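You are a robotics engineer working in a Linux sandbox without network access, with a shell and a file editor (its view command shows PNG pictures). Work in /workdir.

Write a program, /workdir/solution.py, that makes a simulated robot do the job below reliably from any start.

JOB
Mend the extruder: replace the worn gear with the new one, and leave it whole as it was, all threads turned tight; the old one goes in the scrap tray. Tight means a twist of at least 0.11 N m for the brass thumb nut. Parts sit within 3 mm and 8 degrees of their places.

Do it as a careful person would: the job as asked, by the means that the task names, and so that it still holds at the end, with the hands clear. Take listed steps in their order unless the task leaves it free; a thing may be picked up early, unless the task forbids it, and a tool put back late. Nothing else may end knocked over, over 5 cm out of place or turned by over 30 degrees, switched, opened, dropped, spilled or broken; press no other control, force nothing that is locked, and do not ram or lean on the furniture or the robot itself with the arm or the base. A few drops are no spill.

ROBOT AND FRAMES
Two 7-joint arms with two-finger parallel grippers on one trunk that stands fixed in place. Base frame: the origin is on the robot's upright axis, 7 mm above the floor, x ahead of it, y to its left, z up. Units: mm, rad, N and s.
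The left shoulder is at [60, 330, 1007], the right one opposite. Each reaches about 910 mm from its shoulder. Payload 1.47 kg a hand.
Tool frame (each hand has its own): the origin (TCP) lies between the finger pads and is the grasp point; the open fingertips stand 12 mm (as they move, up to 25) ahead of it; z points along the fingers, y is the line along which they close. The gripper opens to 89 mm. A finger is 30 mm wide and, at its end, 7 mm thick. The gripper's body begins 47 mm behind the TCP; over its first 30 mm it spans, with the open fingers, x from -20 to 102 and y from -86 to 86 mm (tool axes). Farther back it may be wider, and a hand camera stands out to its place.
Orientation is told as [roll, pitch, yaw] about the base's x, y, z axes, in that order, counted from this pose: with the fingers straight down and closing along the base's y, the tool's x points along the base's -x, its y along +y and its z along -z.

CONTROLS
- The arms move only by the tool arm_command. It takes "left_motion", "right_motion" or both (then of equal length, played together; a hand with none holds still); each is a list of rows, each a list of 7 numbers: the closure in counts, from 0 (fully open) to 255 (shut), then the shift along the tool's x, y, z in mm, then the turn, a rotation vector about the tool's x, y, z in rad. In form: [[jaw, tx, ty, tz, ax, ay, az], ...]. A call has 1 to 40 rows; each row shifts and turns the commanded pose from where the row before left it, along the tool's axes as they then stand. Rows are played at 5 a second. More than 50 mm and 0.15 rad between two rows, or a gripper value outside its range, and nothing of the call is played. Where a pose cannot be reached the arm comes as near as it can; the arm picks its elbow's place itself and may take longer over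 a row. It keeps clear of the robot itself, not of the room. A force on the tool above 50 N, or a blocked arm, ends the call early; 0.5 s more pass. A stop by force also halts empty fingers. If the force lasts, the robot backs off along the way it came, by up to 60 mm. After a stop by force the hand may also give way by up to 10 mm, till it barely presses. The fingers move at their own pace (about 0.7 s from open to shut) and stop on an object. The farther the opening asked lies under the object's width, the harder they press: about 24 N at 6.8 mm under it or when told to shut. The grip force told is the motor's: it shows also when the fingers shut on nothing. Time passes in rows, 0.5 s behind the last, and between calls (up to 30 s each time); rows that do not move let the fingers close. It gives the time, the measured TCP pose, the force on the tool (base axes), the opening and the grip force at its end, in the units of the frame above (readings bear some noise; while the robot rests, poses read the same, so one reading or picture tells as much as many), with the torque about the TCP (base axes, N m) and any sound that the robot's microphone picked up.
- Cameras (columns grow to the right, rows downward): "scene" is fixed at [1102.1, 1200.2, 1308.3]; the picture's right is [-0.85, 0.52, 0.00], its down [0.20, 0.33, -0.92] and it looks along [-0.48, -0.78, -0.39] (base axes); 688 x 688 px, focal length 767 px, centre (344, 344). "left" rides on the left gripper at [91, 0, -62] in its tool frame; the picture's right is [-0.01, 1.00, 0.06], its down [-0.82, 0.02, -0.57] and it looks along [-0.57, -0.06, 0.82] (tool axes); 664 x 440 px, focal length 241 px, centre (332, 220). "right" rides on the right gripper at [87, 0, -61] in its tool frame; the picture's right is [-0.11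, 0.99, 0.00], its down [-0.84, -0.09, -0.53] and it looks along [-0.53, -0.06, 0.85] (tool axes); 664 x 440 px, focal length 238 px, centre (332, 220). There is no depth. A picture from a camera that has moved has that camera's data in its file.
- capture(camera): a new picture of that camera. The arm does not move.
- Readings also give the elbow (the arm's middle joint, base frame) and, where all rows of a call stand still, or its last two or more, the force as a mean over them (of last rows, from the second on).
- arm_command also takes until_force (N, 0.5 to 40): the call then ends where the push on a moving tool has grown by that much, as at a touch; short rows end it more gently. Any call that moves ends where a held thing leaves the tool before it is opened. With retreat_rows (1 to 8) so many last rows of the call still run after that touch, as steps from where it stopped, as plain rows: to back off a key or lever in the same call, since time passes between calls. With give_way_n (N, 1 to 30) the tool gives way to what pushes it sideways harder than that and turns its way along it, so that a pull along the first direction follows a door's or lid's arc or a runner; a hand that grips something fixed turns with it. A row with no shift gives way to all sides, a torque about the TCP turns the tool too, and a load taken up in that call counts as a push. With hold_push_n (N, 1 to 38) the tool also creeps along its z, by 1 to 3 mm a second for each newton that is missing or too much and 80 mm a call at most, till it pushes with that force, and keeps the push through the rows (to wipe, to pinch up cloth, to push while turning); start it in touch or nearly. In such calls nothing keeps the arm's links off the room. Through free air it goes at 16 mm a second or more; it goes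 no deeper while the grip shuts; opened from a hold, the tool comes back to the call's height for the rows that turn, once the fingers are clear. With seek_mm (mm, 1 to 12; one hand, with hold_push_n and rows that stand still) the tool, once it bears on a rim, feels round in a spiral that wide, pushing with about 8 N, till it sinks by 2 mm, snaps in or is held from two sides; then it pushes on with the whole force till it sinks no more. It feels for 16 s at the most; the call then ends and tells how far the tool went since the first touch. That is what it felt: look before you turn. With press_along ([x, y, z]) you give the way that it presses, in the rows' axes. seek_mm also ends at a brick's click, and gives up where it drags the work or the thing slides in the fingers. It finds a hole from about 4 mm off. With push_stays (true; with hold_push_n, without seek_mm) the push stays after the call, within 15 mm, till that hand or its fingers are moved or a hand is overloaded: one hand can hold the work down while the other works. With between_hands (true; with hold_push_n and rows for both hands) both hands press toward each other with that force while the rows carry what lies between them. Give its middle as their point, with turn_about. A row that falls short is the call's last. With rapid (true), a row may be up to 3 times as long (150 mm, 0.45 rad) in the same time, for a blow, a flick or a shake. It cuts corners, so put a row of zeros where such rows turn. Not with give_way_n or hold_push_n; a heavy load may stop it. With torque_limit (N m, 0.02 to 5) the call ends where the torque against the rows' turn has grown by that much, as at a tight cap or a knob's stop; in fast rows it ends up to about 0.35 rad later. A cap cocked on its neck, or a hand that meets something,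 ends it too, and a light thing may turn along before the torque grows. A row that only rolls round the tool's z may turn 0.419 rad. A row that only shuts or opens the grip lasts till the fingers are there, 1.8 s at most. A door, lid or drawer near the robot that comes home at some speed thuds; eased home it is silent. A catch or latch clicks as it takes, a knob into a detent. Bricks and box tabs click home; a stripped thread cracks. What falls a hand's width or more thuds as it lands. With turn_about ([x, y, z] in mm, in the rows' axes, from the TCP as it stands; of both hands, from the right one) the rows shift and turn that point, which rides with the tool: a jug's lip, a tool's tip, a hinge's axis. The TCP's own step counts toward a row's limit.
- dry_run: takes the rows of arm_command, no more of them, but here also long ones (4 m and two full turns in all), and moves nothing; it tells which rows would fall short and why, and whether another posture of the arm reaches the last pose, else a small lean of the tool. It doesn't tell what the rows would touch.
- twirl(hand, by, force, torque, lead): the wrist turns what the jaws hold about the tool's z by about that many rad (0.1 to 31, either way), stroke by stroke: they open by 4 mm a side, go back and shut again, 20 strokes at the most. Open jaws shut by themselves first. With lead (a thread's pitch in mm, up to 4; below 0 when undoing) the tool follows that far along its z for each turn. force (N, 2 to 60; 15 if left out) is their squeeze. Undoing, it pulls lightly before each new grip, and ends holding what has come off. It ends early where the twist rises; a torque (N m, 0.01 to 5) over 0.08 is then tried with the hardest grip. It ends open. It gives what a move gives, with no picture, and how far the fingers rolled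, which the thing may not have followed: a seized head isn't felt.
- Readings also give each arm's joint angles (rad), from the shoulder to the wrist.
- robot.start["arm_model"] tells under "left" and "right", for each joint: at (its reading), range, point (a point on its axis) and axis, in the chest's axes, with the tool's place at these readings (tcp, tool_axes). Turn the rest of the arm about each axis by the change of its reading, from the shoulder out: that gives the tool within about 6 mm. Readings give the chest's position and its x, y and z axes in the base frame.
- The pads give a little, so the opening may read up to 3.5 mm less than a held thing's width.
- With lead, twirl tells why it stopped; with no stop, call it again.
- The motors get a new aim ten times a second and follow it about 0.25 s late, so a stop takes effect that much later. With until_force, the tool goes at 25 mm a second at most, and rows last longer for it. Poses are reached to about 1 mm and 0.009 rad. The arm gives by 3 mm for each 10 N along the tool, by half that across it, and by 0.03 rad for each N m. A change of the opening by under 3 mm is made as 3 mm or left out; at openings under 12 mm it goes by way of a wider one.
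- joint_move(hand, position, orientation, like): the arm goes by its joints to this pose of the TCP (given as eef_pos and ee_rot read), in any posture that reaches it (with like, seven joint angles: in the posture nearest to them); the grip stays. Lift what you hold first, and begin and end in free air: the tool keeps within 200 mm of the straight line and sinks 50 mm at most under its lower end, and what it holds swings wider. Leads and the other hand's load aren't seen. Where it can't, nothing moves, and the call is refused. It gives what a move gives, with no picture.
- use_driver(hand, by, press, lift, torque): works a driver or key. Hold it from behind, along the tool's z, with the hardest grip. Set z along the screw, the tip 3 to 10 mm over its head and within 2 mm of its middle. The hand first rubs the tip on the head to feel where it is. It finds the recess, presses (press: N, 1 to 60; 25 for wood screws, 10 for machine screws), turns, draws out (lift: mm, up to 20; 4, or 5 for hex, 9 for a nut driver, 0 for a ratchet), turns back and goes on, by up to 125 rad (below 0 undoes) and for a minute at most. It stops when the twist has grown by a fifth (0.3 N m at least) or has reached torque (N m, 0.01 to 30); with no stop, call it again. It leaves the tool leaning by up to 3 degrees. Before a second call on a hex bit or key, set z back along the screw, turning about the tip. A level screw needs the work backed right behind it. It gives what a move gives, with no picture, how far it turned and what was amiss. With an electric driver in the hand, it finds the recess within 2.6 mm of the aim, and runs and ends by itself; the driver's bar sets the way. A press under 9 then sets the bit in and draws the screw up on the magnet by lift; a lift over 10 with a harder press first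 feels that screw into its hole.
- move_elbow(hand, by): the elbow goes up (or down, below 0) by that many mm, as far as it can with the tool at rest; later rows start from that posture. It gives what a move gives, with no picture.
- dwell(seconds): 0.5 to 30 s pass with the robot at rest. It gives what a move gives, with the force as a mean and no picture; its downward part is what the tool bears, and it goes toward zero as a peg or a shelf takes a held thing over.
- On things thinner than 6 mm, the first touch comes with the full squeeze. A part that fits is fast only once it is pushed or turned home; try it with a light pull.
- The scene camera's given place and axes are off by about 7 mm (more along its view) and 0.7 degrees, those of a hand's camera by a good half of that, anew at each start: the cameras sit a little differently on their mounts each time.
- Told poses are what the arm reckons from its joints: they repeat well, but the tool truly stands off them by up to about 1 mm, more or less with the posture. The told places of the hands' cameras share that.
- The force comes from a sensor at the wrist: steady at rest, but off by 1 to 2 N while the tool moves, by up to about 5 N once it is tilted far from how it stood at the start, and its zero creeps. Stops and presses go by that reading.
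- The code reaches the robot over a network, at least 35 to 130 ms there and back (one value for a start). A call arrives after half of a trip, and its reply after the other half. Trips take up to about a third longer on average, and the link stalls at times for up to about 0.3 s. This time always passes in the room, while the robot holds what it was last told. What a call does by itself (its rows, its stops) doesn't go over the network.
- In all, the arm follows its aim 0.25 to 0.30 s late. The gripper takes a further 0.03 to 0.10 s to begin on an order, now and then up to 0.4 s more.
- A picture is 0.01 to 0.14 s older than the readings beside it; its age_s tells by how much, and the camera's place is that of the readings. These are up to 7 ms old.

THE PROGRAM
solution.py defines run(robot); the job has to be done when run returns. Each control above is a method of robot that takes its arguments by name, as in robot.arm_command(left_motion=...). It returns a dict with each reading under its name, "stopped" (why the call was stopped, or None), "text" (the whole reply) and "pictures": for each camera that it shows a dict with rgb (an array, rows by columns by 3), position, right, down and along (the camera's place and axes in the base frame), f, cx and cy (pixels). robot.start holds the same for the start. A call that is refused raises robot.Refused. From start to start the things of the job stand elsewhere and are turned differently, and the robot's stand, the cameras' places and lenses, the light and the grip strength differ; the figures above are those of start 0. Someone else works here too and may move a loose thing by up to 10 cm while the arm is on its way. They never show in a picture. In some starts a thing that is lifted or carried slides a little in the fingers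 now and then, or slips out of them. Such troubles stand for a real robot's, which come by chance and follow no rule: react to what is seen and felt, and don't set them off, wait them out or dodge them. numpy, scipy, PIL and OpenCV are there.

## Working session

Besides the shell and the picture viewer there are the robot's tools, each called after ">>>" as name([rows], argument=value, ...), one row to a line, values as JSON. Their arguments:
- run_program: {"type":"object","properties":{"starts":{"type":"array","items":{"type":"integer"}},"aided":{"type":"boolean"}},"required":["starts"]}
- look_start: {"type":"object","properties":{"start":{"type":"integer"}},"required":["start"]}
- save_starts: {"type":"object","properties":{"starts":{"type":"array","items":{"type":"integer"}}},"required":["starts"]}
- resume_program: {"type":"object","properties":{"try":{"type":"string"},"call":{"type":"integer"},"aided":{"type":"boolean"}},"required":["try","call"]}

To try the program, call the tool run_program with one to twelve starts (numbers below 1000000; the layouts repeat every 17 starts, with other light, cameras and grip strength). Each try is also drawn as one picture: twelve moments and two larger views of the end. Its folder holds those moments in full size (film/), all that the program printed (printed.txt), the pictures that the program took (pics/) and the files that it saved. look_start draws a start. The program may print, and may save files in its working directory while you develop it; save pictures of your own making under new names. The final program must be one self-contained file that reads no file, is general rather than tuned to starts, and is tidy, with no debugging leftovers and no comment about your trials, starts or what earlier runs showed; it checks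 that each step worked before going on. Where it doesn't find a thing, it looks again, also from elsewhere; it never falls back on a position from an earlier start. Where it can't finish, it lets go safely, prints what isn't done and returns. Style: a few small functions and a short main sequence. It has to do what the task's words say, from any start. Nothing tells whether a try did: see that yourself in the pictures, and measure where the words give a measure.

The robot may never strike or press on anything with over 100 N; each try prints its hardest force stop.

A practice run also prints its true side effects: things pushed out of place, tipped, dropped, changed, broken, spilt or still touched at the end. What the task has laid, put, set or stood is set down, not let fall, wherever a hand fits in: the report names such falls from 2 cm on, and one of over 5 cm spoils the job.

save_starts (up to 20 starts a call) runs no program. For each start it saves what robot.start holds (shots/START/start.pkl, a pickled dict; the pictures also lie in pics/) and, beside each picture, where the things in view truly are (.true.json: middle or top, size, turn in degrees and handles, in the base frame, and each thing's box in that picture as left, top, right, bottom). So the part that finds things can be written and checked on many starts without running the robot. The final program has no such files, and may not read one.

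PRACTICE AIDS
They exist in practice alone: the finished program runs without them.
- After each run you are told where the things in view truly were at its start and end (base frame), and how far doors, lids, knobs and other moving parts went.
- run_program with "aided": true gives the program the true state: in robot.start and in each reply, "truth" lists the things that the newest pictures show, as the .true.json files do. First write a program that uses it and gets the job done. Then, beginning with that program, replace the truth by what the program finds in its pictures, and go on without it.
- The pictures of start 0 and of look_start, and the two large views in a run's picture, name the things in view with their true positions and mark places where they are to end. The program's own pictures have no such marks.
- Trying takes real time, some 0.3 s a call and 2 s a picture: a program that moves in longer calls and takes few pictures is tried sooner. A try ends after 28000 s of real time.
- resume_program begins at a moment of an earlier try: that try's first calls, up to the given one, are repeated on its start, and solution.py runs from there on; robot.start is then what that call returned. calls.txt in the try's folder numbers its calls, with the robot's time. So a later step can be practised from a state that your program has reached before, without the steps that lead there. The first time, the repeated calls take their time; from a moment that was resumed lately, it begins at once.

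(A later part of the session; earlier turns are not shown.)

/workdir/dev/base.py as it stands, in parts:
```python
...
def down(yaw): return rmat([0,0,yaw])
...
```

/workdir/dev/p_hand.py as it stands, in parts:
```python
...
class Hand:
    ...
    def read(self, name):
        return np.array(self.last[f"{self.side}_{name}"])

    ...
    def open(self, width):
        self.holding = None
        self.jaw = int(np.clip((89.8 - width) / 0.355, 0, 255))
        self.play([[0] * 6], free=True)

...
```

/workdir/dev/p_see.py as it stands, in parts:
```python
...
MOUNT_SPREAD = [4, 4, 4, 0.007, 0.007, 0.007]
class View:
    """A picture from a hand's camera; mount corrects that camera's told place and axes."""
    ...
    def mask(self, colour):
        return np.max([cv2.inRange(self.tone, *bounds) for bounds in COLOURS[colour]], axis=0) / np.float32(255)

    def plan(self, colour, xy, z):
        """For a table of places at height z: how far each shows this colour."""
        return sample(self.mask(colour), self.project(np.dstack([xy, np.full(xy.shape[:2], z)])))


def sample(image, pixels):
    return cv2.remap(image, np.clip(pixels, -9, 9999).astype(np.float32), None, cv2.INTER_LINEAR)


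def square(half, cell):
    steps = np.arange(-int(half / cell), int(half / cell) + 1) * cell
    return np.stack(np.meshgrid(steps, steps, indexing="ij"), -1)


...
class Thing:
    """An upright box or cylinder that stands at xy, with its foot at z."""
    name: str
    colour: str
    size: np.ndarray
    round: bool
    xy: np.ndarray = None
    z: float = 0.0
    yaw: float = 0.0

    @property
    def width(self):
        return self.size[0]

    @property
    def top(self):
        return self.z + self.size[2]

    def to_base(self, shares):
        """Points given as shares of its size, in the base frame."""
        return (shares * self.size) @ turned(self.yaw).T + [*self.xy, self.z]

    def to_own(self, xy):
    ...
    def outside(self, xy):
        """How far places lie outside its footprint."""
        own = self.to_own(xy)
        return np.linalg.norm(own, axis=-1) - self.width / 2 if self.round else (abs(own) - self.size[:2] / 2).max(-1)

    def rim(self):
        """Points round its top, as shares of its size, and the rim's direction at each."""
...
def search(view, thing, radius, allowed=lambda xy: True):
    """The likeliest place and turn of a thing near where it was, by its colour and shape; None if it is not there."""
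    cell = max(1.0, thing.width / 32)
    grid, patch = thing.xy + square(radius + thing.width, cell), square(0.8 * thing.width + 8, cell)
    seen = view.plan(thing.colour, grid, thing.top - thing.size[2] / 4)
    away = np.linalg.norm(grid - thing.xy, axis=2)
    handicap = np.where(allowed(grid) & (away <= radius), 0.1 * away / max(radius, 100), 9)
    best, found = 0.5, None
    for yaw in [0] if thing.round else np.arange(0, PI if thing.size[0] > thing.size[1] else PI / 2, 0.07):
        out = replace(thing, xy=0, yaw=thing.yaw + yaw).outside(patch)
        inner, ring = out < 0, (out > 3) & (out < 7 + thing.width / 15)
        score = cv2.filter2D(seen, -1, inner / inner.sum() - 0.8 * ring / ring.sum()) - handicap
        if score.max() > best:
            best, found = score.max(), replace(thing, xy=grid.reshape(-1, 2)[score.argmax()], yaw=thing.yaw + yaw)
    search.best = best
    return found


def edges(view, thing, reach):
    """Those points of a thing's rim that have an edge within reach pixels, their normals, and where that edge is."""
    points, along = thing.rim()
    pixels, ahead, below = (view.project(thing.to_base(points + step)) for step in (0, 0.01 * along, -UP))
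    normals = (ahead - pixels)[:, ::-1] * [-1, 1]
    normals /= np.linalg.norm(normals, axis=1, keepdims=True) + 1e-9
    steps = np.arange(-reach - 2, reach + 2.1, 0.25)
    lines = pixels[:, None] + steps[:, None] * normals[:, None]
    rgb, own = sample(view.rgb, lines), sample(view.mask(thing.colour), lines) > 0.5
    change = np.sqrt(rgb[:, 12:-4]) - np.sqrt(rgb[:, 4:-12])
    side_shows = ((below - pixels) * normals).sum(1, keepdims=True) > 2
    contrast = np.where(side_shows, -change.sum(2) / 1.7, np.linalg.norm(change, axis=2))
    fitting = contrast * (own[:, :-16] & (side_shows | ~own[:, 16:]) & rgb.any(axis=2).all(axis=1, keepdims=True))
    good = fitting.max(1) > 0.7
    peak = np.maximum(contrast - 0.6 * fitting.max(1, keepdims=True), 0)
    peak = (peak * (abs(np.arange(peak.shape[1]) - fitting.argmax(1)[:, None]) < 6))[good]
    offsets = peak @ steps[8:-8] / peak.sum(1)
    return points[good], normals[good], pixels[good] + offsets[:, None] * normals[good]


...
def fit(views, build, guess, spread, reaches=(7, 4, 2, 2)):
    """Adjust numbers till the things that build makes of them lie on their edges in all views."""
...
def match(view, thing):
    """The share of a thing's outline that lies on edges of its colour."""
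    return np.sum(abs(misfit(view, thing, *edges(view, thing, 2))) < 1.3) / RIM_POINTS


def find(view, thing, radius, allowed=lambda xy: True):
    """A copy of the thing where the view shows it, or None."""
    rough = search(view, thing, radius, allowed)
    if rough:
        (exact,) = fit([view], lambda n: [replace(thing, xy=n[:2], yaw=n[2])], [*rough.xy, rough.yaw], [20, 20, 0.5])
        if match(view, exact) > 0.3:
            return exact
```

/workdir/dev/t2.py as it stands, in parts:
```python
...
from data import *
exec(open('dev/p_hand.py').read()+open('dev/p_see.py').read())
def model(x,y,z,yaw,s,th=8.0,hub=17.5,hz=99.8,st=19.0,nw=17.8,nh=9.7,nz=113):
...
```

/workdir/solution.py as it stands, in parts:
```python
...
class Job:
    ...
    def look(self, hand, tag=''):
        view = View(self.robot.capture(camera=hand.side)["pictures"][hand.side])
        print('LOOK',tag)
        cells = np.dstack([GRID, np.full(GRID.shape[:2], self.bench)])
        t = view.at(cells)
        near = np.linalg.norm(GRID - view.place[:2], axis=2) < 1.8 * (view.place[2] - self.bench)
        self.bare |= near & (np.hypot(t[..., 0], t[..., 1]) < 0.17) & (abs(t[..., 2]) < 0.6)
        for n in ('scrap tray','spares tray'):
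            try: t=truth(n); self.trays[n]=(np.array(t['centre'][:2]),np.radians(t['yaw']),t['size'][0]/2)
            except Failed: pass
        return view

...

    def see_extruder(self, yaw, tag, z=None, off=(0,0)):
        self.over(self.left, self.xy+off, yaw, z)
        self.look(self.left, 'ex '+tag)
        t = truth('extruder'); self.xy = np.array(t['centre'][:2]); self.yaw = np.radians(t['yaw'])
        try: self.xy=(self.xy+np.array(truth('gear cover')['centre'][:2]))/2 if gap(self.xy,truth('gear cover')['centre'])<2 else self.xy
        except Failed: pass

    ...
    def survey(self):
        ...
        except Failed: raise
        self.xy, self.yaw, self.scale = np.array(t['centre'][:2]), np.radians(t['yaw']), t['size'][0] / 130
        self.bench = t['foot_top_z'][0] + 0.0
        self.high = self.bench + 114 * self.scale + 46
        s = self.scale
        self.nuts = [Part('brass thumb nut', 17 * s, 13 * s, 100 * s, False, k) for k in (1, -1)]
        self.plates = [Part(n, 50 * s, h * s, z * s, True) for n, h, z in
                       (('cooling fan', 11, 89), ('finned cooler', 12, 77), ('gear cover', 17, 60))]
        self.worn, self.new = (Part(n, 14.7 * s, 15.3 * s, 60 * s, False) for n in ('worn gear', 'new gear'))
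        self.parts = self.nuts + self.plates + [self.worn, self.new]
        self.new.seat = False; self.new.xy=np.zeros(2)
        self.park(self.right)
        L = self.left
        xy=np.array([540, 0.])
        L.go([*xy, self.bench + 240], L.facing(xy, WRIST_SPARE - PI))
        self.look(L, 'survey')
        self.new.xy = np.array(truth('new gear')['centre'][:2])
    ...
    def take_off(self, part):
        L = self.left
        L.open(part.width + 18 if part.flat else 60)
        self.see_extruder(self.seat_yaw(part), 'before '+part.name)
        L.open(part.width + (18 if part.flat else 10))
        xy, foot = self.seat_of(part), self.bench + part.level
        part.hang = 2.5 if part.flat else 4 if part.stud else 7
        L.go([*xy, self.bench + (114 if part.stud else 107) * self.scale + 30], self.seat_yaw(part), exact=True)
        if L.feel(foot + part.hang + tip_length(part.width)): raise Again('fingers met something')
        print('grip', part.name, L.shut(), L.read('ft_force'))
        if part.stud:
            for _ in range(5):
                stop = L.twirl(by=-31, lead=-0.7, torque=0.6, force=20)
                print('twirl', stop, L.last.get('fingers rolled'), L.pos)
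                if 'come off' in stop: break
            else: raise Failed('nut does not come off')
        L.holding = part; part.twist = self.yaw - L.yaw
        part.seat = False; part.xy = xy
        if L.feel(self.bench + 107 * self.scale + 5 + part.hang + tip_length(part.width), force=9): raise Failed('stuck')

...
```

View /workdir/out/a.png

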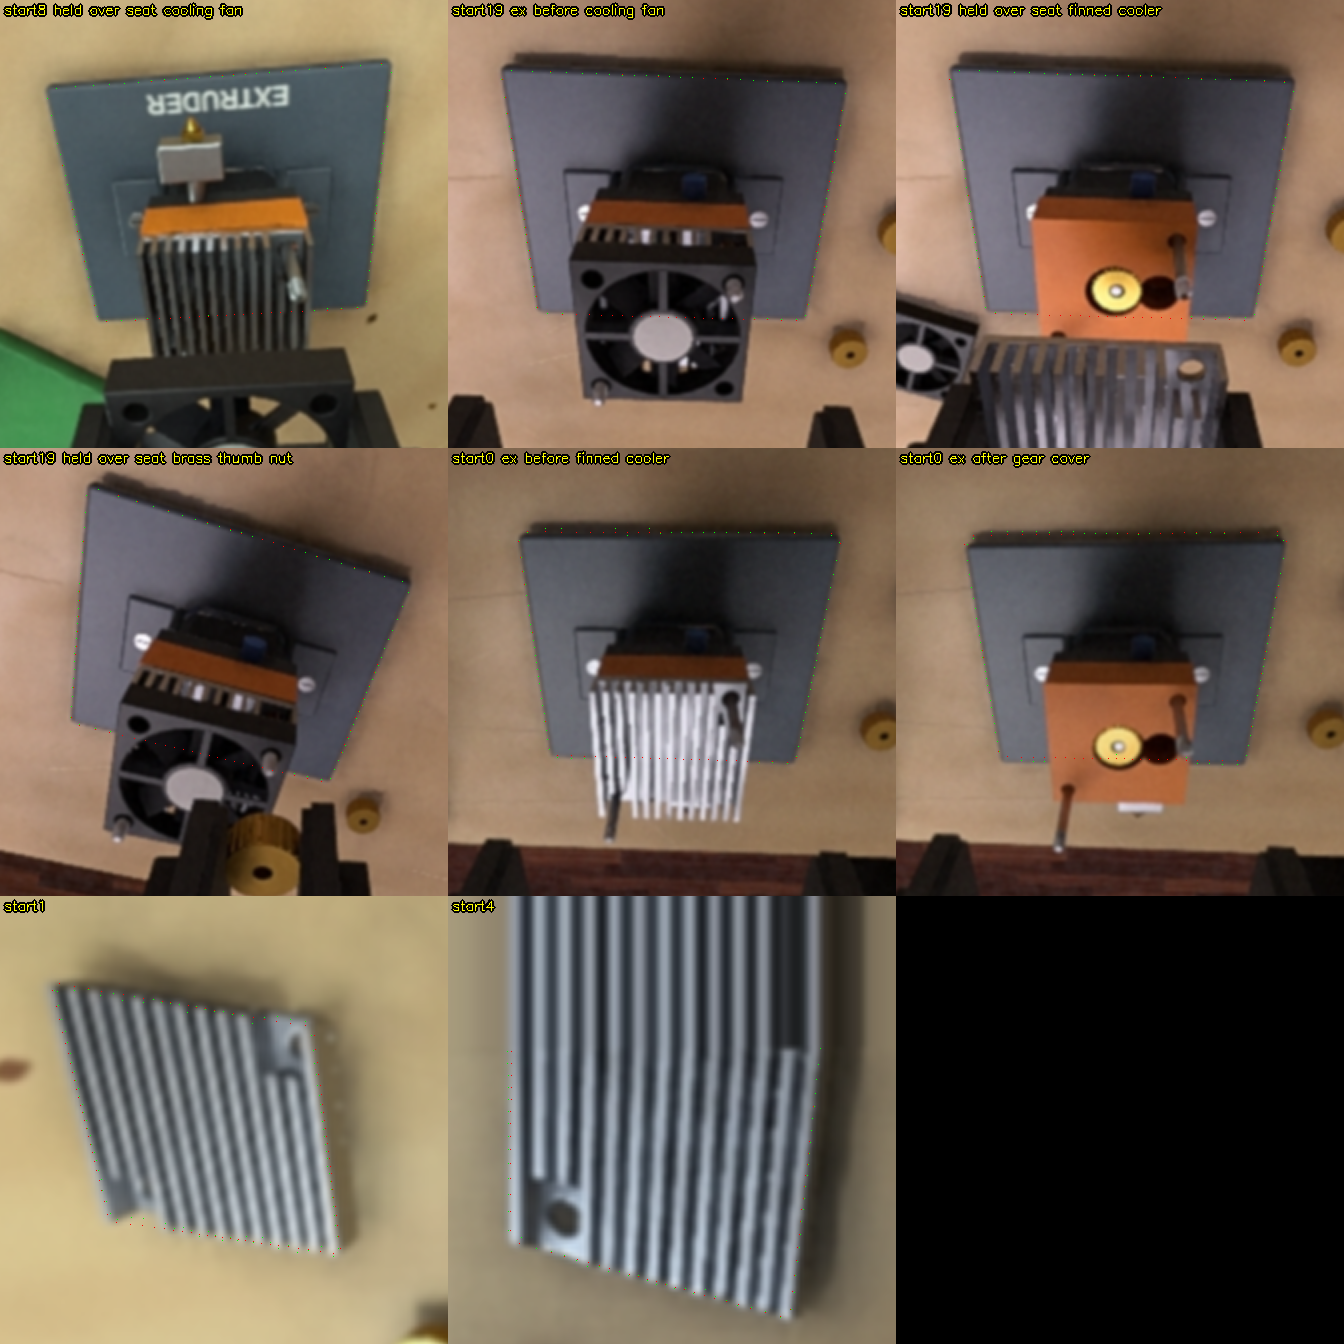

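```bash
cd /workdir; python3 - <<'E'
s=open('dev/p_see.py').read()
a=s.index('    steps = np.arange(-reach - 2'); b=s.index('    return points[good]')
s=s[:a]+'''    steps = np.arange(-reach - 3, reach + 3.1, 0.25)
    lines = pixels[:, None] + steps[:, None] * normals[:, None]
    rgb, own = np.sqrt(sample(view.rgb, lines)), sample(view.mask(thing.colour), lines) > 0.5
    change = rgb[:, 16:-8] - rgb[:, 8:-16]
    fall = np.minimum(-change, rgb[:, :-24] - rgb[:, 16:-8]).sum(2) / 1.7
    side_shows = ((below - pixels) * normals).sum(1, keepdims=True) > 2
    contrast = np.where(side_shows, -change.sum(2) / 1.7, np.linalg.norm(change, axis=2))
    fitting = np.where(side_shows, fall, contrast * ~own[:, 20:-4]) * own[:, 4:-20]
    good, best = (fitting.max(1) > 0.7) & rgb.any(axis=2).all(axis=1), fitting.argmax(1)[:, None]
    peak = np.maximum(contrast - 0.6 * np.take_along_axis(contrast, best, 1), 0)
    peak = (peak * (abs(np.arange(peak.shape[1]) - best) < 6))[good]
    offsets = peak @ steps[12:-12] / peak.sum(1)
'''+s[b:]
open('dev/p_see.py','w').write(s)
E
python3 dev/t2.py | grep err; python3 dev/t3.py | grep -E "LOST|base|cooler|==" ; python3 dev/t4.py | grep BASE
```

```text
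012_start8 0.73 err [-0.1 -0.6 -6.4] 0.6 s 0.968 0.969 [ 1.276 -7.138  6.827  0.011  0.001 -0.004] 0.6
012_start19 0.74 err [ 0.2 -0.3 -1. ] 0.5 s 0.993 0.985 [-0.108 -0.168 -0.319  0.003 -0.008 -0.005] 0.7
013_start0 0.75 err [ 0.8  0.4 -4.8] 0.4 s 1.003 1.0 [ 1.963 -4.59   3.98   0.002  0.002 -0.004] 0.5
013_start1 0.73 err [ 0.1 -0.4  0.1] -0.3 s 0.988 0.992 [ 0.324 -0.182  0.575 -0.005  0.001 -0.002] 0.7
013_start3 0.71 err [0.2 0.2 6.5] 0.3 s 0.976 0.969 [-1.96   0.328  1.376 -0.001 -0.005  0.003] 0.6
013_start4 0.68 err [ 0.5  0.9 -6.7] 0.0 s 0.941 0.938 [ 0.129 -1.616 -1.429 -0.006  0.002  0.004] 0.6
== 012_start8 0.968
 177 find finned cooler       [-0.  1.] 0.2 score 0.97 match 0.41
base n 19 mean [ 0.1 -0.1 -0.1] maxdev [1.5 1.3 0.6] score/match min [0.65, 0.67, 0.06]
== 012_start19 0.993
 204 find finned cooler       [-0.8  0.9] -0.0 score 0.99 match 0.90
base n 20 mean [-1.2 -0.3  0.4] maxdev [1.9 1.  0.9] score/match min [0.66, 0.66, 0.06]
== 013_start0 1.003
  93 laid finned cooler       [-5.3 -1.2] -0.2 score 0.95 match 0.51
 213 find finned cooler       [ 0.3 -1.3] -0.1 score 0.99 match 0.72
 216 close finned cooler      [-5.6 -1. ] 0.0 score 0.94 match 0.49
base n 19 mean [0.7 0.5 0. ] maxdev [1.4 0.6 0.3] score/match min [0.68, 0.66, 0.06]
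== 013_start1 0.988
  94 laid finned cooler       [-6.9  2.4] -0.9 score 0.96 match 0.35
base n 6 mean [-0.3  0.1  0.1] maxdev [0.9 1.6 0.7] score/match min [0.69, 0.73, 0.06]
== 013_start3 0.976
  92 laid finned cooler       [ 0.3 -1.2] -0.1 score 0.87 match 0.34
base n 6 mean [-0.4  0.4  0.4] maxdev [0.9 0.7 0.2] score/match min [0.7, 0.74, 0.06]
== 013_start4 0.941
  91 laid finned cooler       [-4.1 -1.1] -0.0 score 0.96 match 0.38
 224 find finned cooler       [-0.7  0.1] -0.3 score 0.99 match 0.79
 227 close finned cooler      [-0.4  0.3] -0.4 score 0.97 match 0.85
base n 19 mean [-0.2  0.5 -0.1] maxdev [1.1 1.1 0.3] score/match min [0.64, 0.62, 0.06]
BASE 207 held over seat cooling fan [ 1.6 -1.3]
BASE 64 ex before cooling fan [-2.   0.7]
BASE 212 held over seat finned cooler [-2.6  0.1]
BASE 253 held over seat brass thumb nut [-2.2  0.5]
BASE 289 ex after brass thumb nut [-2.  -0.3]
BASE 79 ex before finned cooler [2.  0.9]
```

```bash
cd /workdir; cat > dev/p_hand.py <<'E'
"""Swap the extruder's worn gear for the new one.

The thumb nuts, fan, cooler and cover are laid on bare bench, the worn gear goes in the scrap tray,
and the stack is built up again on the new gear. Things are found in the hand cameras' pictures.
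"""

from dataclasses import dataclass, field, replace

import cv2
import numpy as np
from scipy import ndimage, stats
from scipy.optimize import least_squares
from scipy.spatial.transform import Rotation

PI = np.pi
UP = np.array([0.0, 0.0, 1.0])


class Failed(Exception):
    """The job cannot go on."""


class Again(Exception):
    """A step went amiss and is worth another go."""


def turned(yaw):
    return Rotation.from_euler("z", yaw).as_matrix()


def heading(yaw):
    return np.stack([np.cos(yaw), np.sin(yaw)], -1)


def wrap(angle, period=2 * PI):
    return (angle + period / 2) % period - period / 2


def gap(a, b):
    return np.linalg.norm(np.asarray(a)[..., :2] - np.asarray(b)[..., :2], axis=-1)


# ---------------------------------------------------------------- hands

FINGERS_DOWN = np.diag([-1.0, 1.0, -1.0])
ARM, WRIST_OUT, WRIST_UP = 640.0, 76.0, 246.5
WRIST_LIMIT = PI - 0.4
# Wrist rolls that put the hand's camera toward the shoulder, to the right, and away from the shoulder.
INWARD, RIGHTWARD, OUTWARD = -WRIST_LIMIT, PI / 2 - WRIST_LIMIT, PI - WRIST_LIMIT
STILL = [[0] * 6]


def tip_length(width):
    """How far the fingertips stand ahead of the TCP at this opening."""
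    return np.interp(width, [0, 15, 37, 54, 72, 89], [25, 26, 25.2, 23, 18.8, 12.7])


class Hand:
    """One arm, worked with the fingers straight down."""

    def __init__(self, robot, side):
        self.robot, self.side, self.last = robot, side, robot.start
        self.shoulder = np.add(robot.start["chest position"], robot.start["arm_model"][side]["point"][0])
        self.jaw, self.holding, self.mount = 0, None, np.zeros(6)
        self.aim, self.aim_axes = self.pos, self.axes

    def read(self, name):
        return np.array(self.last[f"{self.side}_{name}"])

    @property
    def pos(self):
        return self.read("eef_pos")

    @property
    def axes(self):
        return Rotation.from_euler("xyz", self.read("ee_rot")).as_matrix() @ FINGERS_DOWN

    @property
    def yaw(self):
        return self.read("ee_rot")[2]

    def bearing(self, xy):
        xy = np.asarray(xy)
        return np.arctan2(xy[..., 1] - self.shoulder[1], xy[..., 0] - self.shoulder[0])

    def spare(self, xy, z):
        """How much farther out than xy the TCP could go at height z."""
        return np.sqrt(ARM**2 - (z + WRIST_UP - self.shoulder[2]) ** 2) + WRIST_OUT - gap(xy, self.shoulder)

    def within_reach(self, xy, z):
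        return np.append(xy[:2] + min(0.0, self.spare(xy, z)) * heading(self.bearing(xy)), z)

    def wrist(self, xy, yaw):
        """The wrist's roll from the middle of its range for this yaw at this place."""
        return wrap(yaw - self.bearing(xy) + PI)

    def facing(self, xy, wrist):
        return self.bearing(xy) + wrist - PI

    def note(self, reply, free=False):
        """Take a reply in, keep track of the commanded pose and of what is held, and return why it stopped."""
        self.last = reply
        short = any("out of reach" in key for key in reply)
        share = 0.5 if free and not short and not reply["stopped"] else 1.0
        off = Rotation.from_matrix(self.axes @ self.aim_axes.T).as_rotvec()
        self.aim = self.aim + share * (self.pos - self.aim)
        self.aim_axes = Rotation.from_rotvec(share * off).as_matrix() @ self.aim_axes
        if self.holding:
            self.holding.xy = self.pos[:2]
            if self.read("width") < self.holding.width - 6:
                name, self.holding = self.holding.name, None
                raise Again(f"the {name} slipped out of the fingers")
        if short:
            raise Again(f"the {self.side} arm fell short")
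        return reply["stopped"]

    def play(self, rows, free=False, **how):
        rows = [[self.jaw, *map(float, row)] for row in rows]
        return self.note(self.robot.arm_command(**{self.side + "_motion": rows}, **how), free)

    def move(self, pos, yaw=None, step=35, **how):
        """Go straight to pos, rolling the way the wrist allows; returns why it stopped, if it did."""
        pos, start = np.array(pos, float), self.aim
        level = self.aim_axes @ FINGERS_DOWN
        now, turn = np.arctan2(level[1, 0], level[0, 0]), 0.0
        if yaw is not None:
            roll = self.read("joint angles")[6] * (1 if self.side == "left" else -1)
            roll += wrap(self.wrist(start, now) - roll)
            turn = self.wrist(pos, yaw) - roll + self.bearing(pos) - self.bearing(start)
        count = int(max(np.linalg.norm(pos - start) / step, abs(turn) / 0.13)) + 1
        for first in range(0, count, 40):
            rows = []
            for done in np.arange(first + 1, min(first + 40, count) + 1) / count:
                to, axes = start + done * (pos - start), turned(now + done * turn) @ FINGERS_DOWN
                roll = Rotation.from_matrix(self.aim_axes.T @ axes).as_rotvec()
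                rows.append([*(self.aim_axes.T @ (to - self.aim)), *roll])
                self.aim, self.aim_axes = to, axes
            if self.play(rows, free=True, **how):
                return self.last["stopped"]
        return None

    def go(self, pos, yaw=None, exact=False):
        """Move through free air."""
        for _ in range(3 if exact else 1):
            if self.move(pos, yaw):
                raise Again(f"the {self.side} hand was stopped on its way")
            if gap(self.pos, pos) < 0.6 and (yaw is None or abs(wrap(self.yaw - yaw)) < 0.006):
                return

    def feel(self, z, force=4.0):
        """Go straight up or down to z; True if something was met first."""
        return bool(self.move([*self.aim[:2], z], step=4.5, until_force=force))

    def lower(self, z):
        if self.feel(z, 6):
            raise Again(f"the {self.side} hand met something on its way down")

    def open(self, width):
        self.holding = None
        self.jaw = int(np.clip((89.8 - width) / 0.355, 0, 255))
        self.play(STILL, free=True)

    def shut(self):
        self.jaw = 255
        self.play(STILL)
        return self.read("width")

    def twirl(self, **how):
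        stop = self.note(self.robot.twirl(hand=self.side, **how))
        self.jaw = 255 if self.read("grip_force") > 3 else int((89.8 - self.read("width")) / 0.355)
        return stop or ""

    def look(self):
        self.note(self.robot.dwell(seconds=0.5), free=True)
        return View(self.robot.capture(camera=self.side)["pictures"][self.side], self.mount)
E
python3 - <<'E'
s=open('dev/p_see.py').read()
a=s.index('def find(')
s=s[:a]+'''def find(view, thing, radius, allowed=lambda xy: True, stretch=1e-4):
    """Bring a thing's place up to date from a view; False if the view does not show it."""
    rough = search(view, thing, radius, allowed)
    if not rough:
        return False
    (exact,) = fit([view], lambda n: [replace(thing, xy=n[:2], yaw=n[2], size=n[3] * thing.size)],
                   [*rough.xy, rough.yaw, 1], [20, 20, 0.5, stretch])
    if match(view, exact) < 0.25:
        return False
    thing.xy, thing.size = exact.xy, exact.size
    thing.yaw += wrap(exact.yaw - thing.yaw, thing.symmetry)
    return True
'''
s=s.replace('''    def to_base(self''','''    @property
    def symmetry(self):
        return PI if self.size[0] > self.size[1] else PI / 2

    def to_base(self''')
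s=s.replace("np.arange(0, PI if thing.size[0] > thing.size[1] else PI / 2, 0.07)","np.arange(0, thing.symmetry, 0.07)")
s=s.replace("away = np.linalg.norm(grid - thing.xy, axis=2)","away = gap(grid, thing.xy)")
open('dev/p_see.py','w').write(s)
E
cat > dev/p_job.py <<'E'


# ---------------------------------------------------------------- the work and the bench

BASE = np.array([130.0, 110.0, 8.0])
STUD_OFFSET, STUD_TOP, NUT_TOP, PITCH = 19.0, 107.0, 113.2, 0.7
TRAY_FLOOR, TRAY_WALL = 3.5, 6.5
TIGHT = 0.16
CELL = 4.0
GRID = np.stack(np.meshgrid(np.arange(300, 950, CELL), np.arange(-600, 700, CELL), indexing="ij"), -1)


@dataclass(eq=False)
class Part(Thing):
    level: float = 0.0  # its foot over the bench when fitted, for an extruder of nominal size
    stud: int = 0  # +1 or -1 for a nut
    hang: float = 2.5  # its foot under the fingertips when held
    twist: float = 0.0  # its yaw less the hand's when held
    fitted: bool = True
    barred: list = field(default_factory=list)  # yaws at which the fingers did not get down to it

    @property
    def opening(self):
        return self.width + (11 if self.round else 18)

    def grip_height(self, foot):
        return foot + self.hang + tip_length(self.width)


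def make_part(name, colour, width, height, **more):
    return Part(name, colour, np.array([width, width, height], float), width < 30, **more)


def seated(base, part):
    """The part as it sits on the extruder."""
    xy = base.to_base(np.array([1, 1, 0]) * STUD_OFFSET * part.stud / BASE)[:2]
    return replace(part, xy=xy, z=base.z + part.level * base.width / BASE[0], yaw=base.yaw)


def lookup(table, xy):
    return ndimage.map_coordinates(table, np.moveaxis((xy - GRID[0, 0]) / CELL, -1, 0), order=1, mode="nearest")


class Bench:
    """What stands where, and where there is room for a part and for the hand."""

    def __init__(self):
        self.nuts = [make_part("thumb nut", "brass", 17.3, 13.2, level=100, stud=stud, hang=3) for stud in (1, -1)]
        self.plates = [
            make_part("fan", "grey", 50, 11, level=89, twist=PI / 2),
            make_part("cooler", "grey", 50, 12, level=77, hang=2),
            make_part("cover", "orange", 50, 17, level=60, twist=PI / 2, hang=4),
        ]
        self.hub = make_part("hub", "white", 17.7, 0.1, level=99.8)
        self.worn = make_part("worn gear", "dark", 15, 15.3, level=60, hang=4)
        self.new = make_part("new gear", "brass", 15, 15.3, level=60, hang=4, fitted=False)
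        self.parts = self.nuts + self.plates + [self.worn, self.new]
        self.base = Thing("extruder", "grey", BASE, False)
        # A tray is known by its rim.
        self.spares = make_part("spares tray", "green", 95, 0.1, level=14)
        self.scrap = make_part("scrap tray", "red", 120, 0.1, level=28)
        self.trays = [self.spares, self.scrap]
        self.bare = np.zeros(GRID.shape[:2], bool)

    def height(self, level):
        return self.base.z + level * self.base.width / BASE[0]

    @property
    def high(self):
        """The TCP's height at which a held part clears the extruder."""
        return self.height(NUT_TOP) + 47

    def tray_at(self, xy):
        return next((tray for tray in self.trays if tray.outside(xy) < 0), None)

    def floor(self, xy):
        if self.tray_at(xy):
            return self.base.z + TRAY_FLOOR
        return self.base.top if self.base.outside(xy) < 0 else self.base.z

    def note_bare(self, view):
        near = gap(GRID, view.place) < 1.8 * (view.place[2] - self.base.z)
        self.bare |= near & (view.plan("wood", GRID, self.base.z) > 0.5)

    def loose(self, but):
        return [part for part in self.parts if not part.fitted and part is not but and part.xy is not None]

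    def rooms(self, part):
        """Tables of how far each place lies from anything at all, from tall things, and from the bench's edge."""
        bare = ndimage.binary_opening(ndimage.binary_closing(self.bare, iterations=2), iterations=3)
        columns = np.flatnonzero(bare.any(0))
        slope, first = stats.siegelslopes(bare.argmax(0)[columns], columns)
        off_bench = np.arange(len(bare))[:, None] < first + slope * np.arange(bare.shape[1]) + 3
        known = np.min([thing.outside(GRID) for thing in [self.base, *self.trays, *self.loose(part)]], axis=0)
        clutter = ~bare & ~off_bench & (known > 12)
        bulky = ndimage.binary_opening(clutter, np.ones((11, 11)))
        low, tall, edge = (ndimage.distance_transform_edt(~mask) * CELL for mask in (clutter, bulky, off_bench))
        stack = replace(self.base, size=np.array([60, 80, 1]))
        return np.minimum(low, known), np.minimum(tall, stack.outside(GRID)), edge

    @staticmethod
    def clearance(low, tall, xy, yaw, opening):
        """How far the fingers and the gripper's body stay from things, with the hand down at xy."""
        ahead, aside = heading(yaw), heading(yaw + PI / 2)
        fingers = [(low, x, y * (opening / 2 + 8)) for x in (-15, 0, 15) for y in (-1, -0.6, 0.6, 1)]
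        body = [(tall, x, y * (60 + opening / 3)) for x in (-40, 0, 40) for y in np.linspace(-1, 1, 5)]
        camera = [(tall, x, y) for x in (-80, -120) for y in (-45, 0, 45)]
        return np.min([lookup(room, xy + x * ahead + y * aside) for room, x, y in fingers + body + camera], axis=0)

    def free_spot(self, part, hands):
        """A place on bare bench that these hands reach, and the first hand's yaw there."""
        low, tall, edge = self.rooms(part)
        free = (low > 0.7 * part.width + 6) & (edge > 0.7 * part.width + 20)
        free &= np.all([hand.spare(GRID, self.high) > 0 for hand in hands], axis=0)
        free[::2] = free[:, ::2] = False
        if not free.any():
            raise Failed(f"there is no room for the {part.name}")
        xy = GRID[free][:, None]
        yaws = [hand.facing(xy, np.linspace(INWARD + 0.2, OUTWARD - 0.2, 9)) for hand in hands]
        rooms = [np.minimum(self.clearance(low, tall, xy, yaw, part.opening), 22) for yaw in yaws]
        score = np.max(rooms, axis=2).min(0) + np.minimum(edge[free], 90) / 15 - gap(xy[:, 0], self.base.xy) / 40
        best = np.argmax(score + np.minimum(low[free], 50) / 8)
        return xy[best, 0], yaws[0][best, rooms[0][best].argmax()]

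    def best_grip(self, hand, part):
        """The hand's yaw for taking a loose part, and how far it has to stand off its middle along the pads."""
        low, tall, _ = self.rooms(part)
        if self.tray_at(part.xy):
            low = -self.tray_at(part.xy).outside(GRID) - TRAY_WALL
        turn = np.arange(-PI, PI, PI / 24 if part.round else PI / 2)
        turn, shift = (table.ravel() for table in np.meshgrid(turn, [0, -5, 5, -9, 9]))
        yaw = part.yaw - part.twist + turn
        wrist = hand.wrist(part.xy, yaw)
        room = self.clearance(low, tall, part.xy + shift[:, None] * heading(yaw), yaw, part.opening)
        score = 3 * np.minimum(room, 2) + 0.1 * np.minimum(room, 15) - 0.4 * abs(shift) - (wrist > OUTWARD)
        score -= 0.1 * abs(wrist - INWARD) if part.round else 1.5 * abs(turn)
        score -= 99 * sum(abs(wrap(yaw - barred, PI)) < 0.6 for barred in part.barred[-2:])
        best = np.argmax(np.where(abs(wrist) < WRIST_LIMIT, score, -np.inf))
        return yaw[best], shift[best]

    def see(self, view, thing, radius):
        """Bring a tray's or a loose part's place up to date; False if the view does not show it."""
        if thing in self.trays:
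            return find(view, thing, radius, stretch=0.05)
        for tray in self.trays:
            if gap(tray.xy, view.place) < 170:
                self.see(view, tray, 110)
        others = self.loose(thing)
        for _ in range(2):
            if not find(view, thing, radius, lambda xy: np.all([other.outside(xy) > 3 for other in others], axis=0)):
                return False
            thing.z, radius = self.floor(thing.xy), 15
        return True


# ---------------------------------------------------------------- the steps

PARK_HEIGHT = 1170
LOOKOUTS = [(420, 200), (440, -100), (400, 60), (340, 300)]


class Job:
    def __init__(self, robot):
        self.left, self.right, self.bench = Hand(robot, "left"), Hand(robot, "right"), Bench()
        self.working, self.views = self.left, []

    def rise(self, hand):
        """Come up to where the hand clears the extruder."""
        high = self.bench.high
        if hand.pos[2] < high - 5:
            if hand.spare(hand.aim, high) < -1:
                hand.go([*hand.aim[:2], max(hand.aim[2], high - 60)])
            hand.go(hand.within_reach(hand.aim, high))

    def park(self, hand):
        self.rise(hand)
        hand.go(hand.within_reach([min(hand.aim[0], 400), hand.aim[1]], PARK_HEIGHT))
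        xy = hand.shoulder[:2] * [1, 1.25] + [300, 0]
        hand.go([*xy, PARK_HEIGHT], hand.facing(xy, RIGHTWARD))

    def over(self, hand, xy, yaw, extra=0):
        """Bring a hand high over a place, with the other hand out of the way."""
        if hand is not self.working:
            self.park(self.working)
            self.working = hand
            way_in = hand.within_reach([400, xy[1]], PARK_HEIGHT)
            hand.go(way_in, hand.facing(way_in, RIGHTWARD))
        self.rise(hand)
        hand.go(hand.within_reach(xy, self.bench.high + extra), yaw)

    def hand_for(self, xy):
        """The left hand if it reaches down there, else whichever is nearer to reaching."""
        return max((self.left, self.right), key=lambda hand: min(0, hand.spare(xy, self.bench.high - 55)))

    def find_extruder(self):
        """Look over the bench: its rough height is where two views agree, the extruder is grey under orange."""
        hand, base = self.left, self.bench.base
        for xy in LOOKOUTS:
            hand.go(hand.within_reach(xy, PARK_HEIGHT - 20), hand.facing(xy, INWARD))
            self.views.append(hand.look())
            if len(self.views) < 2:
                continue
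            base.xy, base.z = np.array([600.0, 200.0]), ground_height(self.views[:2], square(250, 4) + [600, 50])
            for view in self.views:
                def under_cover(xy):
                    orange = view.plan("orange", xy, self.bench.height(70))
                    return (cv2.blur(orange, (25, 25)) > 0.03) & (hand.spare(xy, self.bench.high) > -40)
                rough = search(view, base, 400, under_cover)
                if rough:
                    base.xy, base.yaw = rough.xy, rough.yaw
                    return
        raise Failed("the extruder is nowhere to be seen")

    def measure_extruder(self):
        """Fit the extruder's place and size, and how the left camera truly sits, to looks from all round."""
        hand, bench, base = self.left, self.bench, self.bench.base
        hand.open(89)
        views, places = [], []
        for wrist, extra in ((INWARD, 80), (INWARD, 0), (RIGHTWARD, 0), (OUTWARD, 0)):
            self.over(hand, base.xy - extra / 2 * heading(hand.bearing(base.xy)), hand.facing(base.xy, wrist), extra)
            views.append(hand.look())
            rough = search(views[-1], base, 120) or base
            base.xy, base.yaw = rough.xy, rough.yaw
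            places.append(rough.xy)

        def build(numbers):
            hand.mount[:] = numbers[5:]
            plate = replace(base, xy=numbers[:2], z=numbers[2], yaw=numbers[3], size=numbers[4] * BASE)
            marks = [replace(seated(plate, mark), size=numbers[4] * mark.size) for mark in [bench.hub, *bench.nuts]]
            return [plate, *marks]

        spread = [20, 20, 30, 0.5, 0.05, *MOUNT_SPREAD]
        guess = [*(places[1] + places[3]) / 2, base.z, base.yaw, 0.97, *np.zeros(6)]
        (plate,) = fit(views, lambda numbers: build(numbers)[:1], guess, spread, (16, 10, 6, 3))
        guess = [*plate.xy, plate.z, plate.yaw, plate.width / BASE[0], *np.zeros(6)]
        things = fit(views + self.views, build, guess, spread, (12, 8, 5, 3, 2))
        if min(np.mean([match(view, thing) for thing in things]) for view in views) < 0.55:
            hand.mount[:] = 0
            raise Again("the looks at the extruder do not agree")
        bench.base = things[0]
        self.views += views
        for part in [bench.hub, *bench.parts]:
            part.size = part.size * bench.base.width / BASE[0]

    def see_extruder(self, yaw):
        """Look at the extruder from above, note where it stands now, and return the view."""
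        hand, base = self.left, self.bench.base
        for look_yaw, extra in ((yaw, 0), (hand.facing(base.xy, INWARD), 80), (hand.facing(base.xy, OUTWARD), 80)):
            self.over(hand, base.xy, look_yaw, extra)
            view, before = hand.look(), base.xy
            self.bench.note_bare(view)
            if find(view, base, 120):
                if extra or gap(before, base.xy) > 20:
                    raise Again("the extruder has been moved")
                return view
        raise Failed("the extruder is nowhere to be seen")

    def touch_nut(self, nut):
        """How far a nut's top is felt to lie over where a tight nut's should."""
        hand, xy = self.left, seated(self.bench.base, nut).xy
        self.rise(hand)
        hand.shut()
        hand.go([*xy, self.bench.high - 5], exact=True)
        top = self.bench.height(NUT_TOP) + tip_length(0)
        if not hand.feel(top - 25, 3):
            raise Again("the thumb nut was not felt")
        return hand.pos[2] - top

    def feel_height(self):
        """Correct the heights as seen by a touch."""
        hand, bench = self.left, self.bench
        off = self.touch_nut(max(bench.nuts, key=lambda nut: hand.spare(seated(bench.base, nut).xy, bench.high)))
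        self.see_extruder(hand.facing(bench.base.xy, OUTWARD))
        bench.base.z += off
        hand.mount[:3] += self.views[0].axes @ (off * UP)
        for view in self.views:
            bench.note_bare(view)

    def find_trays(self):
        bench = self.bench
        for tray in bench.trays:
            tray.xy, tray.z = np.array([600.0, 0.0]), bench.base.z + tray.level
            if not any(bench.see(view, tray, 400) for view in self.views[1::-1] + self.views[2:]):
                self.locate(self.left, tray)
        bench.new.xy, bench.new.z = bench.spares.xy, bench.floor(bench.spares.xy)

    def draw_nearer(self):
        """Slide the extruder a little toward the arm if a nut is out of reach."""
        hand, bench = self.left, self.bench
        short = -min(hand.spare(seated(bench.base, nut).xy, bench.high) for nut in bench.nuts)
        if short > 0:
            self.straddle(bench.plates[-1])
            hand.shut()
            hand.move(hand.aim - min(short + 5, 35) * turned(hand.bearing(bench.base.xy))[:, 0], step=3)
            bench.base.xy = hand.pos[:2]
            hand.open(bench.plates[-1].opening)

    def straddle(self, part, wrist=INWARD, raised=0):
        """Put the left hand's open fingers round a part that sits on the extruder."""
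        hand, bench = self.left, self.bench

        def yaw():
            if part.stud:
                return hand.facing(seated(bench.base, part).xy, wrist)
            middle = hand.facing(bench.base.xy, RIGHTWARD)
            return middle + wrap(bench.base.yaw - part.twist - middle, PI)

        self.rise(hand)
        hand.open(70)
        view = self.see_extruder(yaw())
        seat = seated(bench.base, part)
        seat.z += raised
        if part.stud:
            find(view, seat, 4)
        hand.open(part.opening)
        hand.go([*seat.xy, bench.high - 10], yaw(), exact=True)
        hand.lower(part.grip_height(seat.z))

    def take_off(self, part):
        hand = self.left
        self.straddle(part)
        if abs(hand.shut() - part.width) > 3.5:
            raise Again(f"the fingers missed the {part.name}")
        if part.stud:
            stops = (hand.twirl(by=-31, lead=-PITCH, torque=0.6, force=20) for _ in range(5))
            if not any("come off" in stop for stop in stops):
                raise Again("the thumb nut did not come off")
        hand.holding, part.twist = part, self.bench.base.yaw - hand.yaw
        if hand.feel(part.grip_height(self.bench.height(STUD_TOP) + 6), 10):
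            hand.open(part.opening)
            raise Again(f"the {part.name} is stuck")
        part.fitted = False

    def locate(self, hand, thing, yaw=None):
        """Find a tray or a loose part: from over where it was, then from higher up and from other sides."""
        looks = [(yaw, 0, 120)] * (yaw is not None)
        looks += [(hand.facing(thing.xy, wrist), 90, 300) for wrist in (INWARD, RIGHTWARD, OUTWARD)]
        for look_yaw, extra, radius in looks:
            self.over(hand, thing.xy, look_yaw, extra)
            if self.bench.see(hand.look(), thing, radius):
                return
        raise Failed(f"the {thing.name} is nowhere to be seen")

    def aim_camera(self, hand, part):
        """Looks from opposite sides err in opposite ways: half their difference is how far the camera is off."""
        places = []
        for wrist in (OUTWARD, INWARD):
            self.over(hand, part.xy, hand.facing(part.xy, wrist))
            view = hand.look()
            if self.bench.see(view, part, 25):
                places.append(part.xy)
        if len(places) < 2:
            raise Again(f"the {part.name} was lost from sight")
        hand.mount[:3] = view.axes[:, :2] @ (places[0] - places[1]) / 2
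        self.bench.see(view, part, 25)

    def pick(self, hand, part):
        """Grip a loose part by its middle; one that stands too close to something is first slid clear."""
        bench = self.bench
        if not hand.mount.any():
            self.aim_camera(hand, part)
        yaw, shift = bench.best_grip(hand, part)
        twist, z = part.yaw - yaw, part.grip_height(part.z)
        self.over(hand, part.xy, yaw)
        hand.open(part.opening)
        hand.go([*part.xy, bench.high - (55 if hand.spare(part.xy, bench.high) < 0 else 0)])
        hand.lower(z + 40)
        if not bench.see(hand.look(), part, 10):
            raise Again(f"the {part.name} is no longer there")
        hand.go([*(part.xy + shift * heading(yaw)), z + 32], yaw if part.round else part.yaw - twist, exact=True)
        cramped = hand.feel(z, 3) or shift != 0
        if hand.pos[2] - tip_length(part.width) > part.top - 2:
            part.barred.append(yaw)
            raise Again(f"the fingers did not get down to the {part.name}")
        before = part.xy
        if not cramped and find(hand.look(), part, 30) and gap(before, part.xy) > 4:
            raise Again(f"the {part.name} has been moved")
        if abs(hand.shut() - part.width) > 3.5:
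            raise Again(f"the fingers missed the {part.name}")
        hand.holding, part.twist, part.barred = part, twist, []
        if cramped:
            tray = bench.tray_at(part.xy)
            hand.go(hand.aim + 3 * UP)
            xy = tray.xy if tray else hand.aim[:2] + 20 * np.sign(shift) * heading(yaw)
            hand.move([*xy, hand.aim[2]], step=4, until_force=4)
            hand.feel(z, 3)
            hand.open(part.opening)
            raise Again(f"the {part.name} had to be slid clear")

    def set_down(self, hand, part, xy, yaw):
        floor = self.bench.floor(xy)
        self.over(hand, xy, yaw)
        hand.go([*xy, self.bench.high - (55 if hand.spare(xy, self.bench.high) < 0 else 0)])
        hand.feel(part.grip_height(floor) - 6, 3)
        if hand.pos[2] > part.grip_height(floor) + 12:
            self.bench.bare[gap(GRID, xy) < 25] = False
            raise Again(f"the place for the {part.name} is not free")
        part.z, part.yaw = floor, hand.yaw + part.twist
        hand.open(part.opening)
        self.rise(hand)

    def get(self, hand, part):
        """End with the part in this hand; what only the other hand reaches is passed on by way of the bench."""
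        if part.fitted:
            self.take_off(part)
        elif not self.working.holding:
            taker = hand if hand.spare(part.xy, self.bench.high - 55) > 0 else self.hand_for(part.xy)
            self.rise(taker)
            taker.open(70)
            self.locate(taker, part, self.bench.best_grip(taker, part)[0])
            if taker.spare(part.xy, self.bench.high - 55) < 0:
                raise Again(f"the {part.name} is out of the {taker.side} hand's reach")
            self.pick(taker, part)
        if self.working is not hand:
            self.set_down(self.working, part, *self.bench.free_spot(part, [self.working, hand]))
            self.get(hand, part)

    def lay_aside(self, part):
        self.get(self.left, part)
        self.set_down(self.left, part, *self.bench.free_spot(part, [self.left]))

    def scrap(self, part):
        tray = self.bench.scrap
        hand = self.hand_for(tray.xy)
        self.get(hand, part)
        self.locate(hand, tray, hand.facing(tray.xy, INWARD))
        xy = hand.within_reach(tray.xy, self.bench.high - 55)[:2]
        self.set_down(hand, part, xy, self.bench.best_grip(hand, replace(part, xy=xy))[0])
        self.locate(hand, part, hand.yaw)
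        if self.bench.tray_at(part.xy) is not tray:
            raise Again(f"the {part.name} is not in the scrap tray")

    def put_on(self, part):
        hand, bench = self.left, self.bench
        self.get(hand, part)
        if part.round:
            middle = hand.facing(bench.base.xy, RIGHTWARD)
            yaw = hand.facing(bench.base.xy, OUTWARD) if part.stud else middle + wrap(bench.base.yaw - middle, PI)
            part.twist = bench.base.yaw - yaw
        self.see_extruder(bench.base.yaw - part.twist)
        seat = seated(bench.base, part)
        z = part.grip_height(seat.z)
        hand.go([*seat.xy, part.grip_height(bench.height(STUD_TOP) + 14)], seat.yaw - part.twist, exact=True)
        met = hand.feel(z - 5)
        if hand.pos[2] > z + 5.3:
            hand.play(STILL * 3, hold_push_n=8, seek_mm=6)
        elif met and not part.stud:
            hand.play(STILL * 3, hold_push_n=8)
        if not met or hand.pos[2] > z + 11 or (part.stud and not self.start_thread()):
            self.rise(hand)
            self.lay_aside(part)
            raise Again(f"the {part.name} did not go on")
        hand.open(part.opening)
        part.fitted = True
        hand.feel(part.grip_height(bench.height(STUD_TOP) + 14), 10)

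    def start_thread(self):
        """Give the held nut half a turn on its stud; True if it then stands a light pull."""
        hand = self.left
        hand.play([[0, 0, 0, 0, 0, 0.3]] * 10, hold_push_n=4)
        start = hand.pos
        hand.feel(start[2] + 8, 8)
        caught = hand.pos[2] < start[2] + 3.5
        if caught:
            hand.move(start + 0.5 * UP)
        return caught

    def tighten(self, nut):
        self.straddle(nut, OUTWARD, 3.5)
        stops = (self.left.twirl(by=31, lead=PITCH, torque=TIGHT) for _ in range(4))
        if not any("torque asked for" in stop for stop in stops):
            raise Again("the thumb nut did not come tight")
        if self.touch_nut(nut) > 2:
            raise Again("the thumb nut stopped short of its seat")

    def attempt(self, step, *parts):
        for _ in range(8):
            try:
                return step(*parts)
            except Again as trouble:
                print(f"Trying again: {trouble}.")
                if not self.working.holding and self.working.jaw == 255:
                    self.working.open(self.working.read("width") + 10)
        raise Failed("it went amiss too often")


def run(robot):
    job = Job(robot)
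    bench = job.bench
    job.park(job.right)
    steps = [(step,) for step in (job.find_extruder, job.measure_extruder, job.feel_height, job.find_trays, job.draw_nearer)]
    steps += [(job.lay_aside, part) for part in bench.nuts + bench.plates]
    steps += [(job.scrap, bench.worn)]
    steps += [(job.put_on, part) for part in [bench.new, *bench.plates[::-1], *bench.nuts]]
    steps += [(job.tighten, nut) for nut in bench.nuts]
    for step in steps:
        job.attempt(*step)
    job.park(job.working)
E
cat >> dev/p_see.py <<'E'


def ground_height(views, places):
    """The height at which two views agree best on where there is bare wood."""
    return max(range(700, 1000, 3), key=lambda z: np.corrcoef([v.plan("wood", places, z).ravel() for v in views])[0, 1])
E
cat > dev/p_log.py <<'E'


# ---- dev only
import pickle, time, functools, builtins
class _Spy:
    def __init__(s, robot):
        s.r=robot; s.start=robot.start; s.Refused=robot.Refused; s.log=[]; s.n=0; s.last=robot.start
        s.log.append(('start',{},s.small(robot.start)))
    def small(s,r):
        r=dict(r); r['pictures']={c:dict(p,rgb=cv2.imencode('.png',p['rgb'],[cv2.IMWRITE_PNG_COMPRESSION,1])[1].tobytes()) for c,p in r.get('pictures',{}).items()}
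        if 'truth' in r: r['truth']=[t for t in r['truth'] if any(w in t['name'] for w in ('gear','extruder','cool','nut','tray'))]
        return r
    def __getattr__(s, name):
        f=getattr(s.r,name)
        def call(**k):
            r=f(**k); s.n+=1; s.last=r
            s.log.append((name,k,s.small(r)))
            if name=='capture': s.log.append(('print',{},'LOOK '+'/'.join(_ST)))
            for key in r:
                if not key.startswith(('left_','right_','chest','clock','stopped','pictures','truth','text','taken','strokes','fingers rolled','left joints','right joints')): print('  KEY',key,r[key])
            st=r.get('stopped')
            if st and 'changed by as much' not in st: print('  STOP',st[:150])
            if name=='twirl': print('  twirl',r.get('fingers rolled'),r['left_eef_pos'])
            return r
        return call
    def save(s):
        for n,k,r in s.log:
            if isinstance(r,dict):
                for p in r.get('pictures',{}).values(): p['rgb']=cv2.imencode('.webp',cv2.imdecode(np.frombuffer(p['rgb'],np.uint8),1),[cv2.IMWRITE_WEBP_QUALITY,101])[1].tobytes()
        pickle.dump(s.log,open('log.pkl','wb'))
_ST=[]
def _trace(cls,name,show=True):
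    f=getattr(cls,name)
    @functools.wraps(f)
    def g(self,*a,**k):
        tag=name+''.join(':'+(x.name if hasattr(x,'name') else x.side) for x in a if hasattr(x,'name') or hasattr(x,'side'))
        _ST.append(tag)
        if show: _say('>',tag)
        try:
            r=f(self,*a,**k)
            if isinstance(r,(float,bool,np.bool_,tuple)): _say('<',tag,*(r if isinstance(r,tuple) else [r]))
            return r
        finally: _ST.pop()
    setattr(cls,name,g)
for _n in [n for n in vars(Job) if not n.startswith('_') and n not in('rise','over','hand_for','attempt','park')]: _trace(Job,_n,_n not in('get','see_extruder','straddle'))
for _n in ('free_spot','best_grip'): _trace(Bench,_n,False)
_TN={'thumb nut':'brass thumb nut','fan':'cooling fan','hub':'cooling fan','cooler':'finned cooler','cover':'gear cover'}
_find=find
def find(view,thing,*a,**k):
    ok=_find(view,thing,*a,**k)
    T=[t for t in SPY.last.get('truth',[]) if t['name']==_TN.get(thing.name,thing.name) and 'centre' in t]
    e=''
    if T:
        t=min(T,key=lambda t:gap(t['centre'],thing.xy)); e='err %s dz %.1f yaw %.1f tilt %s'%((thing.xy-t['centre'][:2]).round(1),thing.z-t['foot_top_z'][0],0 if thing.round else np.degrees(wrap(thing.yaw-np.radians(t['yaw']),thing.symmetry)),t['tilt'])
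    _say('   find',thing.name,ok,thing.xy.round(1),'w %.1f m %.2f'%(thing.width,match(view,thing)),e)
    return ok
_feel=Hand.feel
def feel(self,z,*a,**k):
    r=_feel(self,z,*a,**k)
    if r: _say('   met',round(self.pos[2]-z,1),'short of aim')
    return r
Hand.feel=feel
def _say(*a,loud=False):
    m=' '.join(str(np.round(x,2)) if isinstance(x,(np.ndarray,float)) else str(x) for x in a)
    SPY.log.append(('print',{},m)); _OUT.write('[%d] %s\n'%(SPY.n,m)); _OUT.flush()
    if loud and not m.startswith('  '): builtins.print('[%d]'%SPY.n,m)
_run=run
def run(robot):
    global SPY,_OUT
    SPY=_Spy(robot); _OUT=open('trace.txt','w')
    globals()['print']=lambda *a:_say(*a,loud=True)
    try: _run(SPY)
    except Exception as e:
        import traceback; _say(traceback.format_exc()); builtins.print('[%d] EXC'%SPY.n,repr(e))
    finally: SPY.save()
E
cat > dev/build.sh <<'E'
cd /workdir; cat dev/p_hand.py dev/p_see.py dev/p_job.py $1 > solution.py; python3 -c "
import runpy; runpy.run_path('solution.py')"; wc -l solution.py
E
sh dev/build.sh dev/p_log.py; sed -i 's/^    for step in steps:/    for step in steps[:5]:/' solution.py
```

```text
928 solution.py
```

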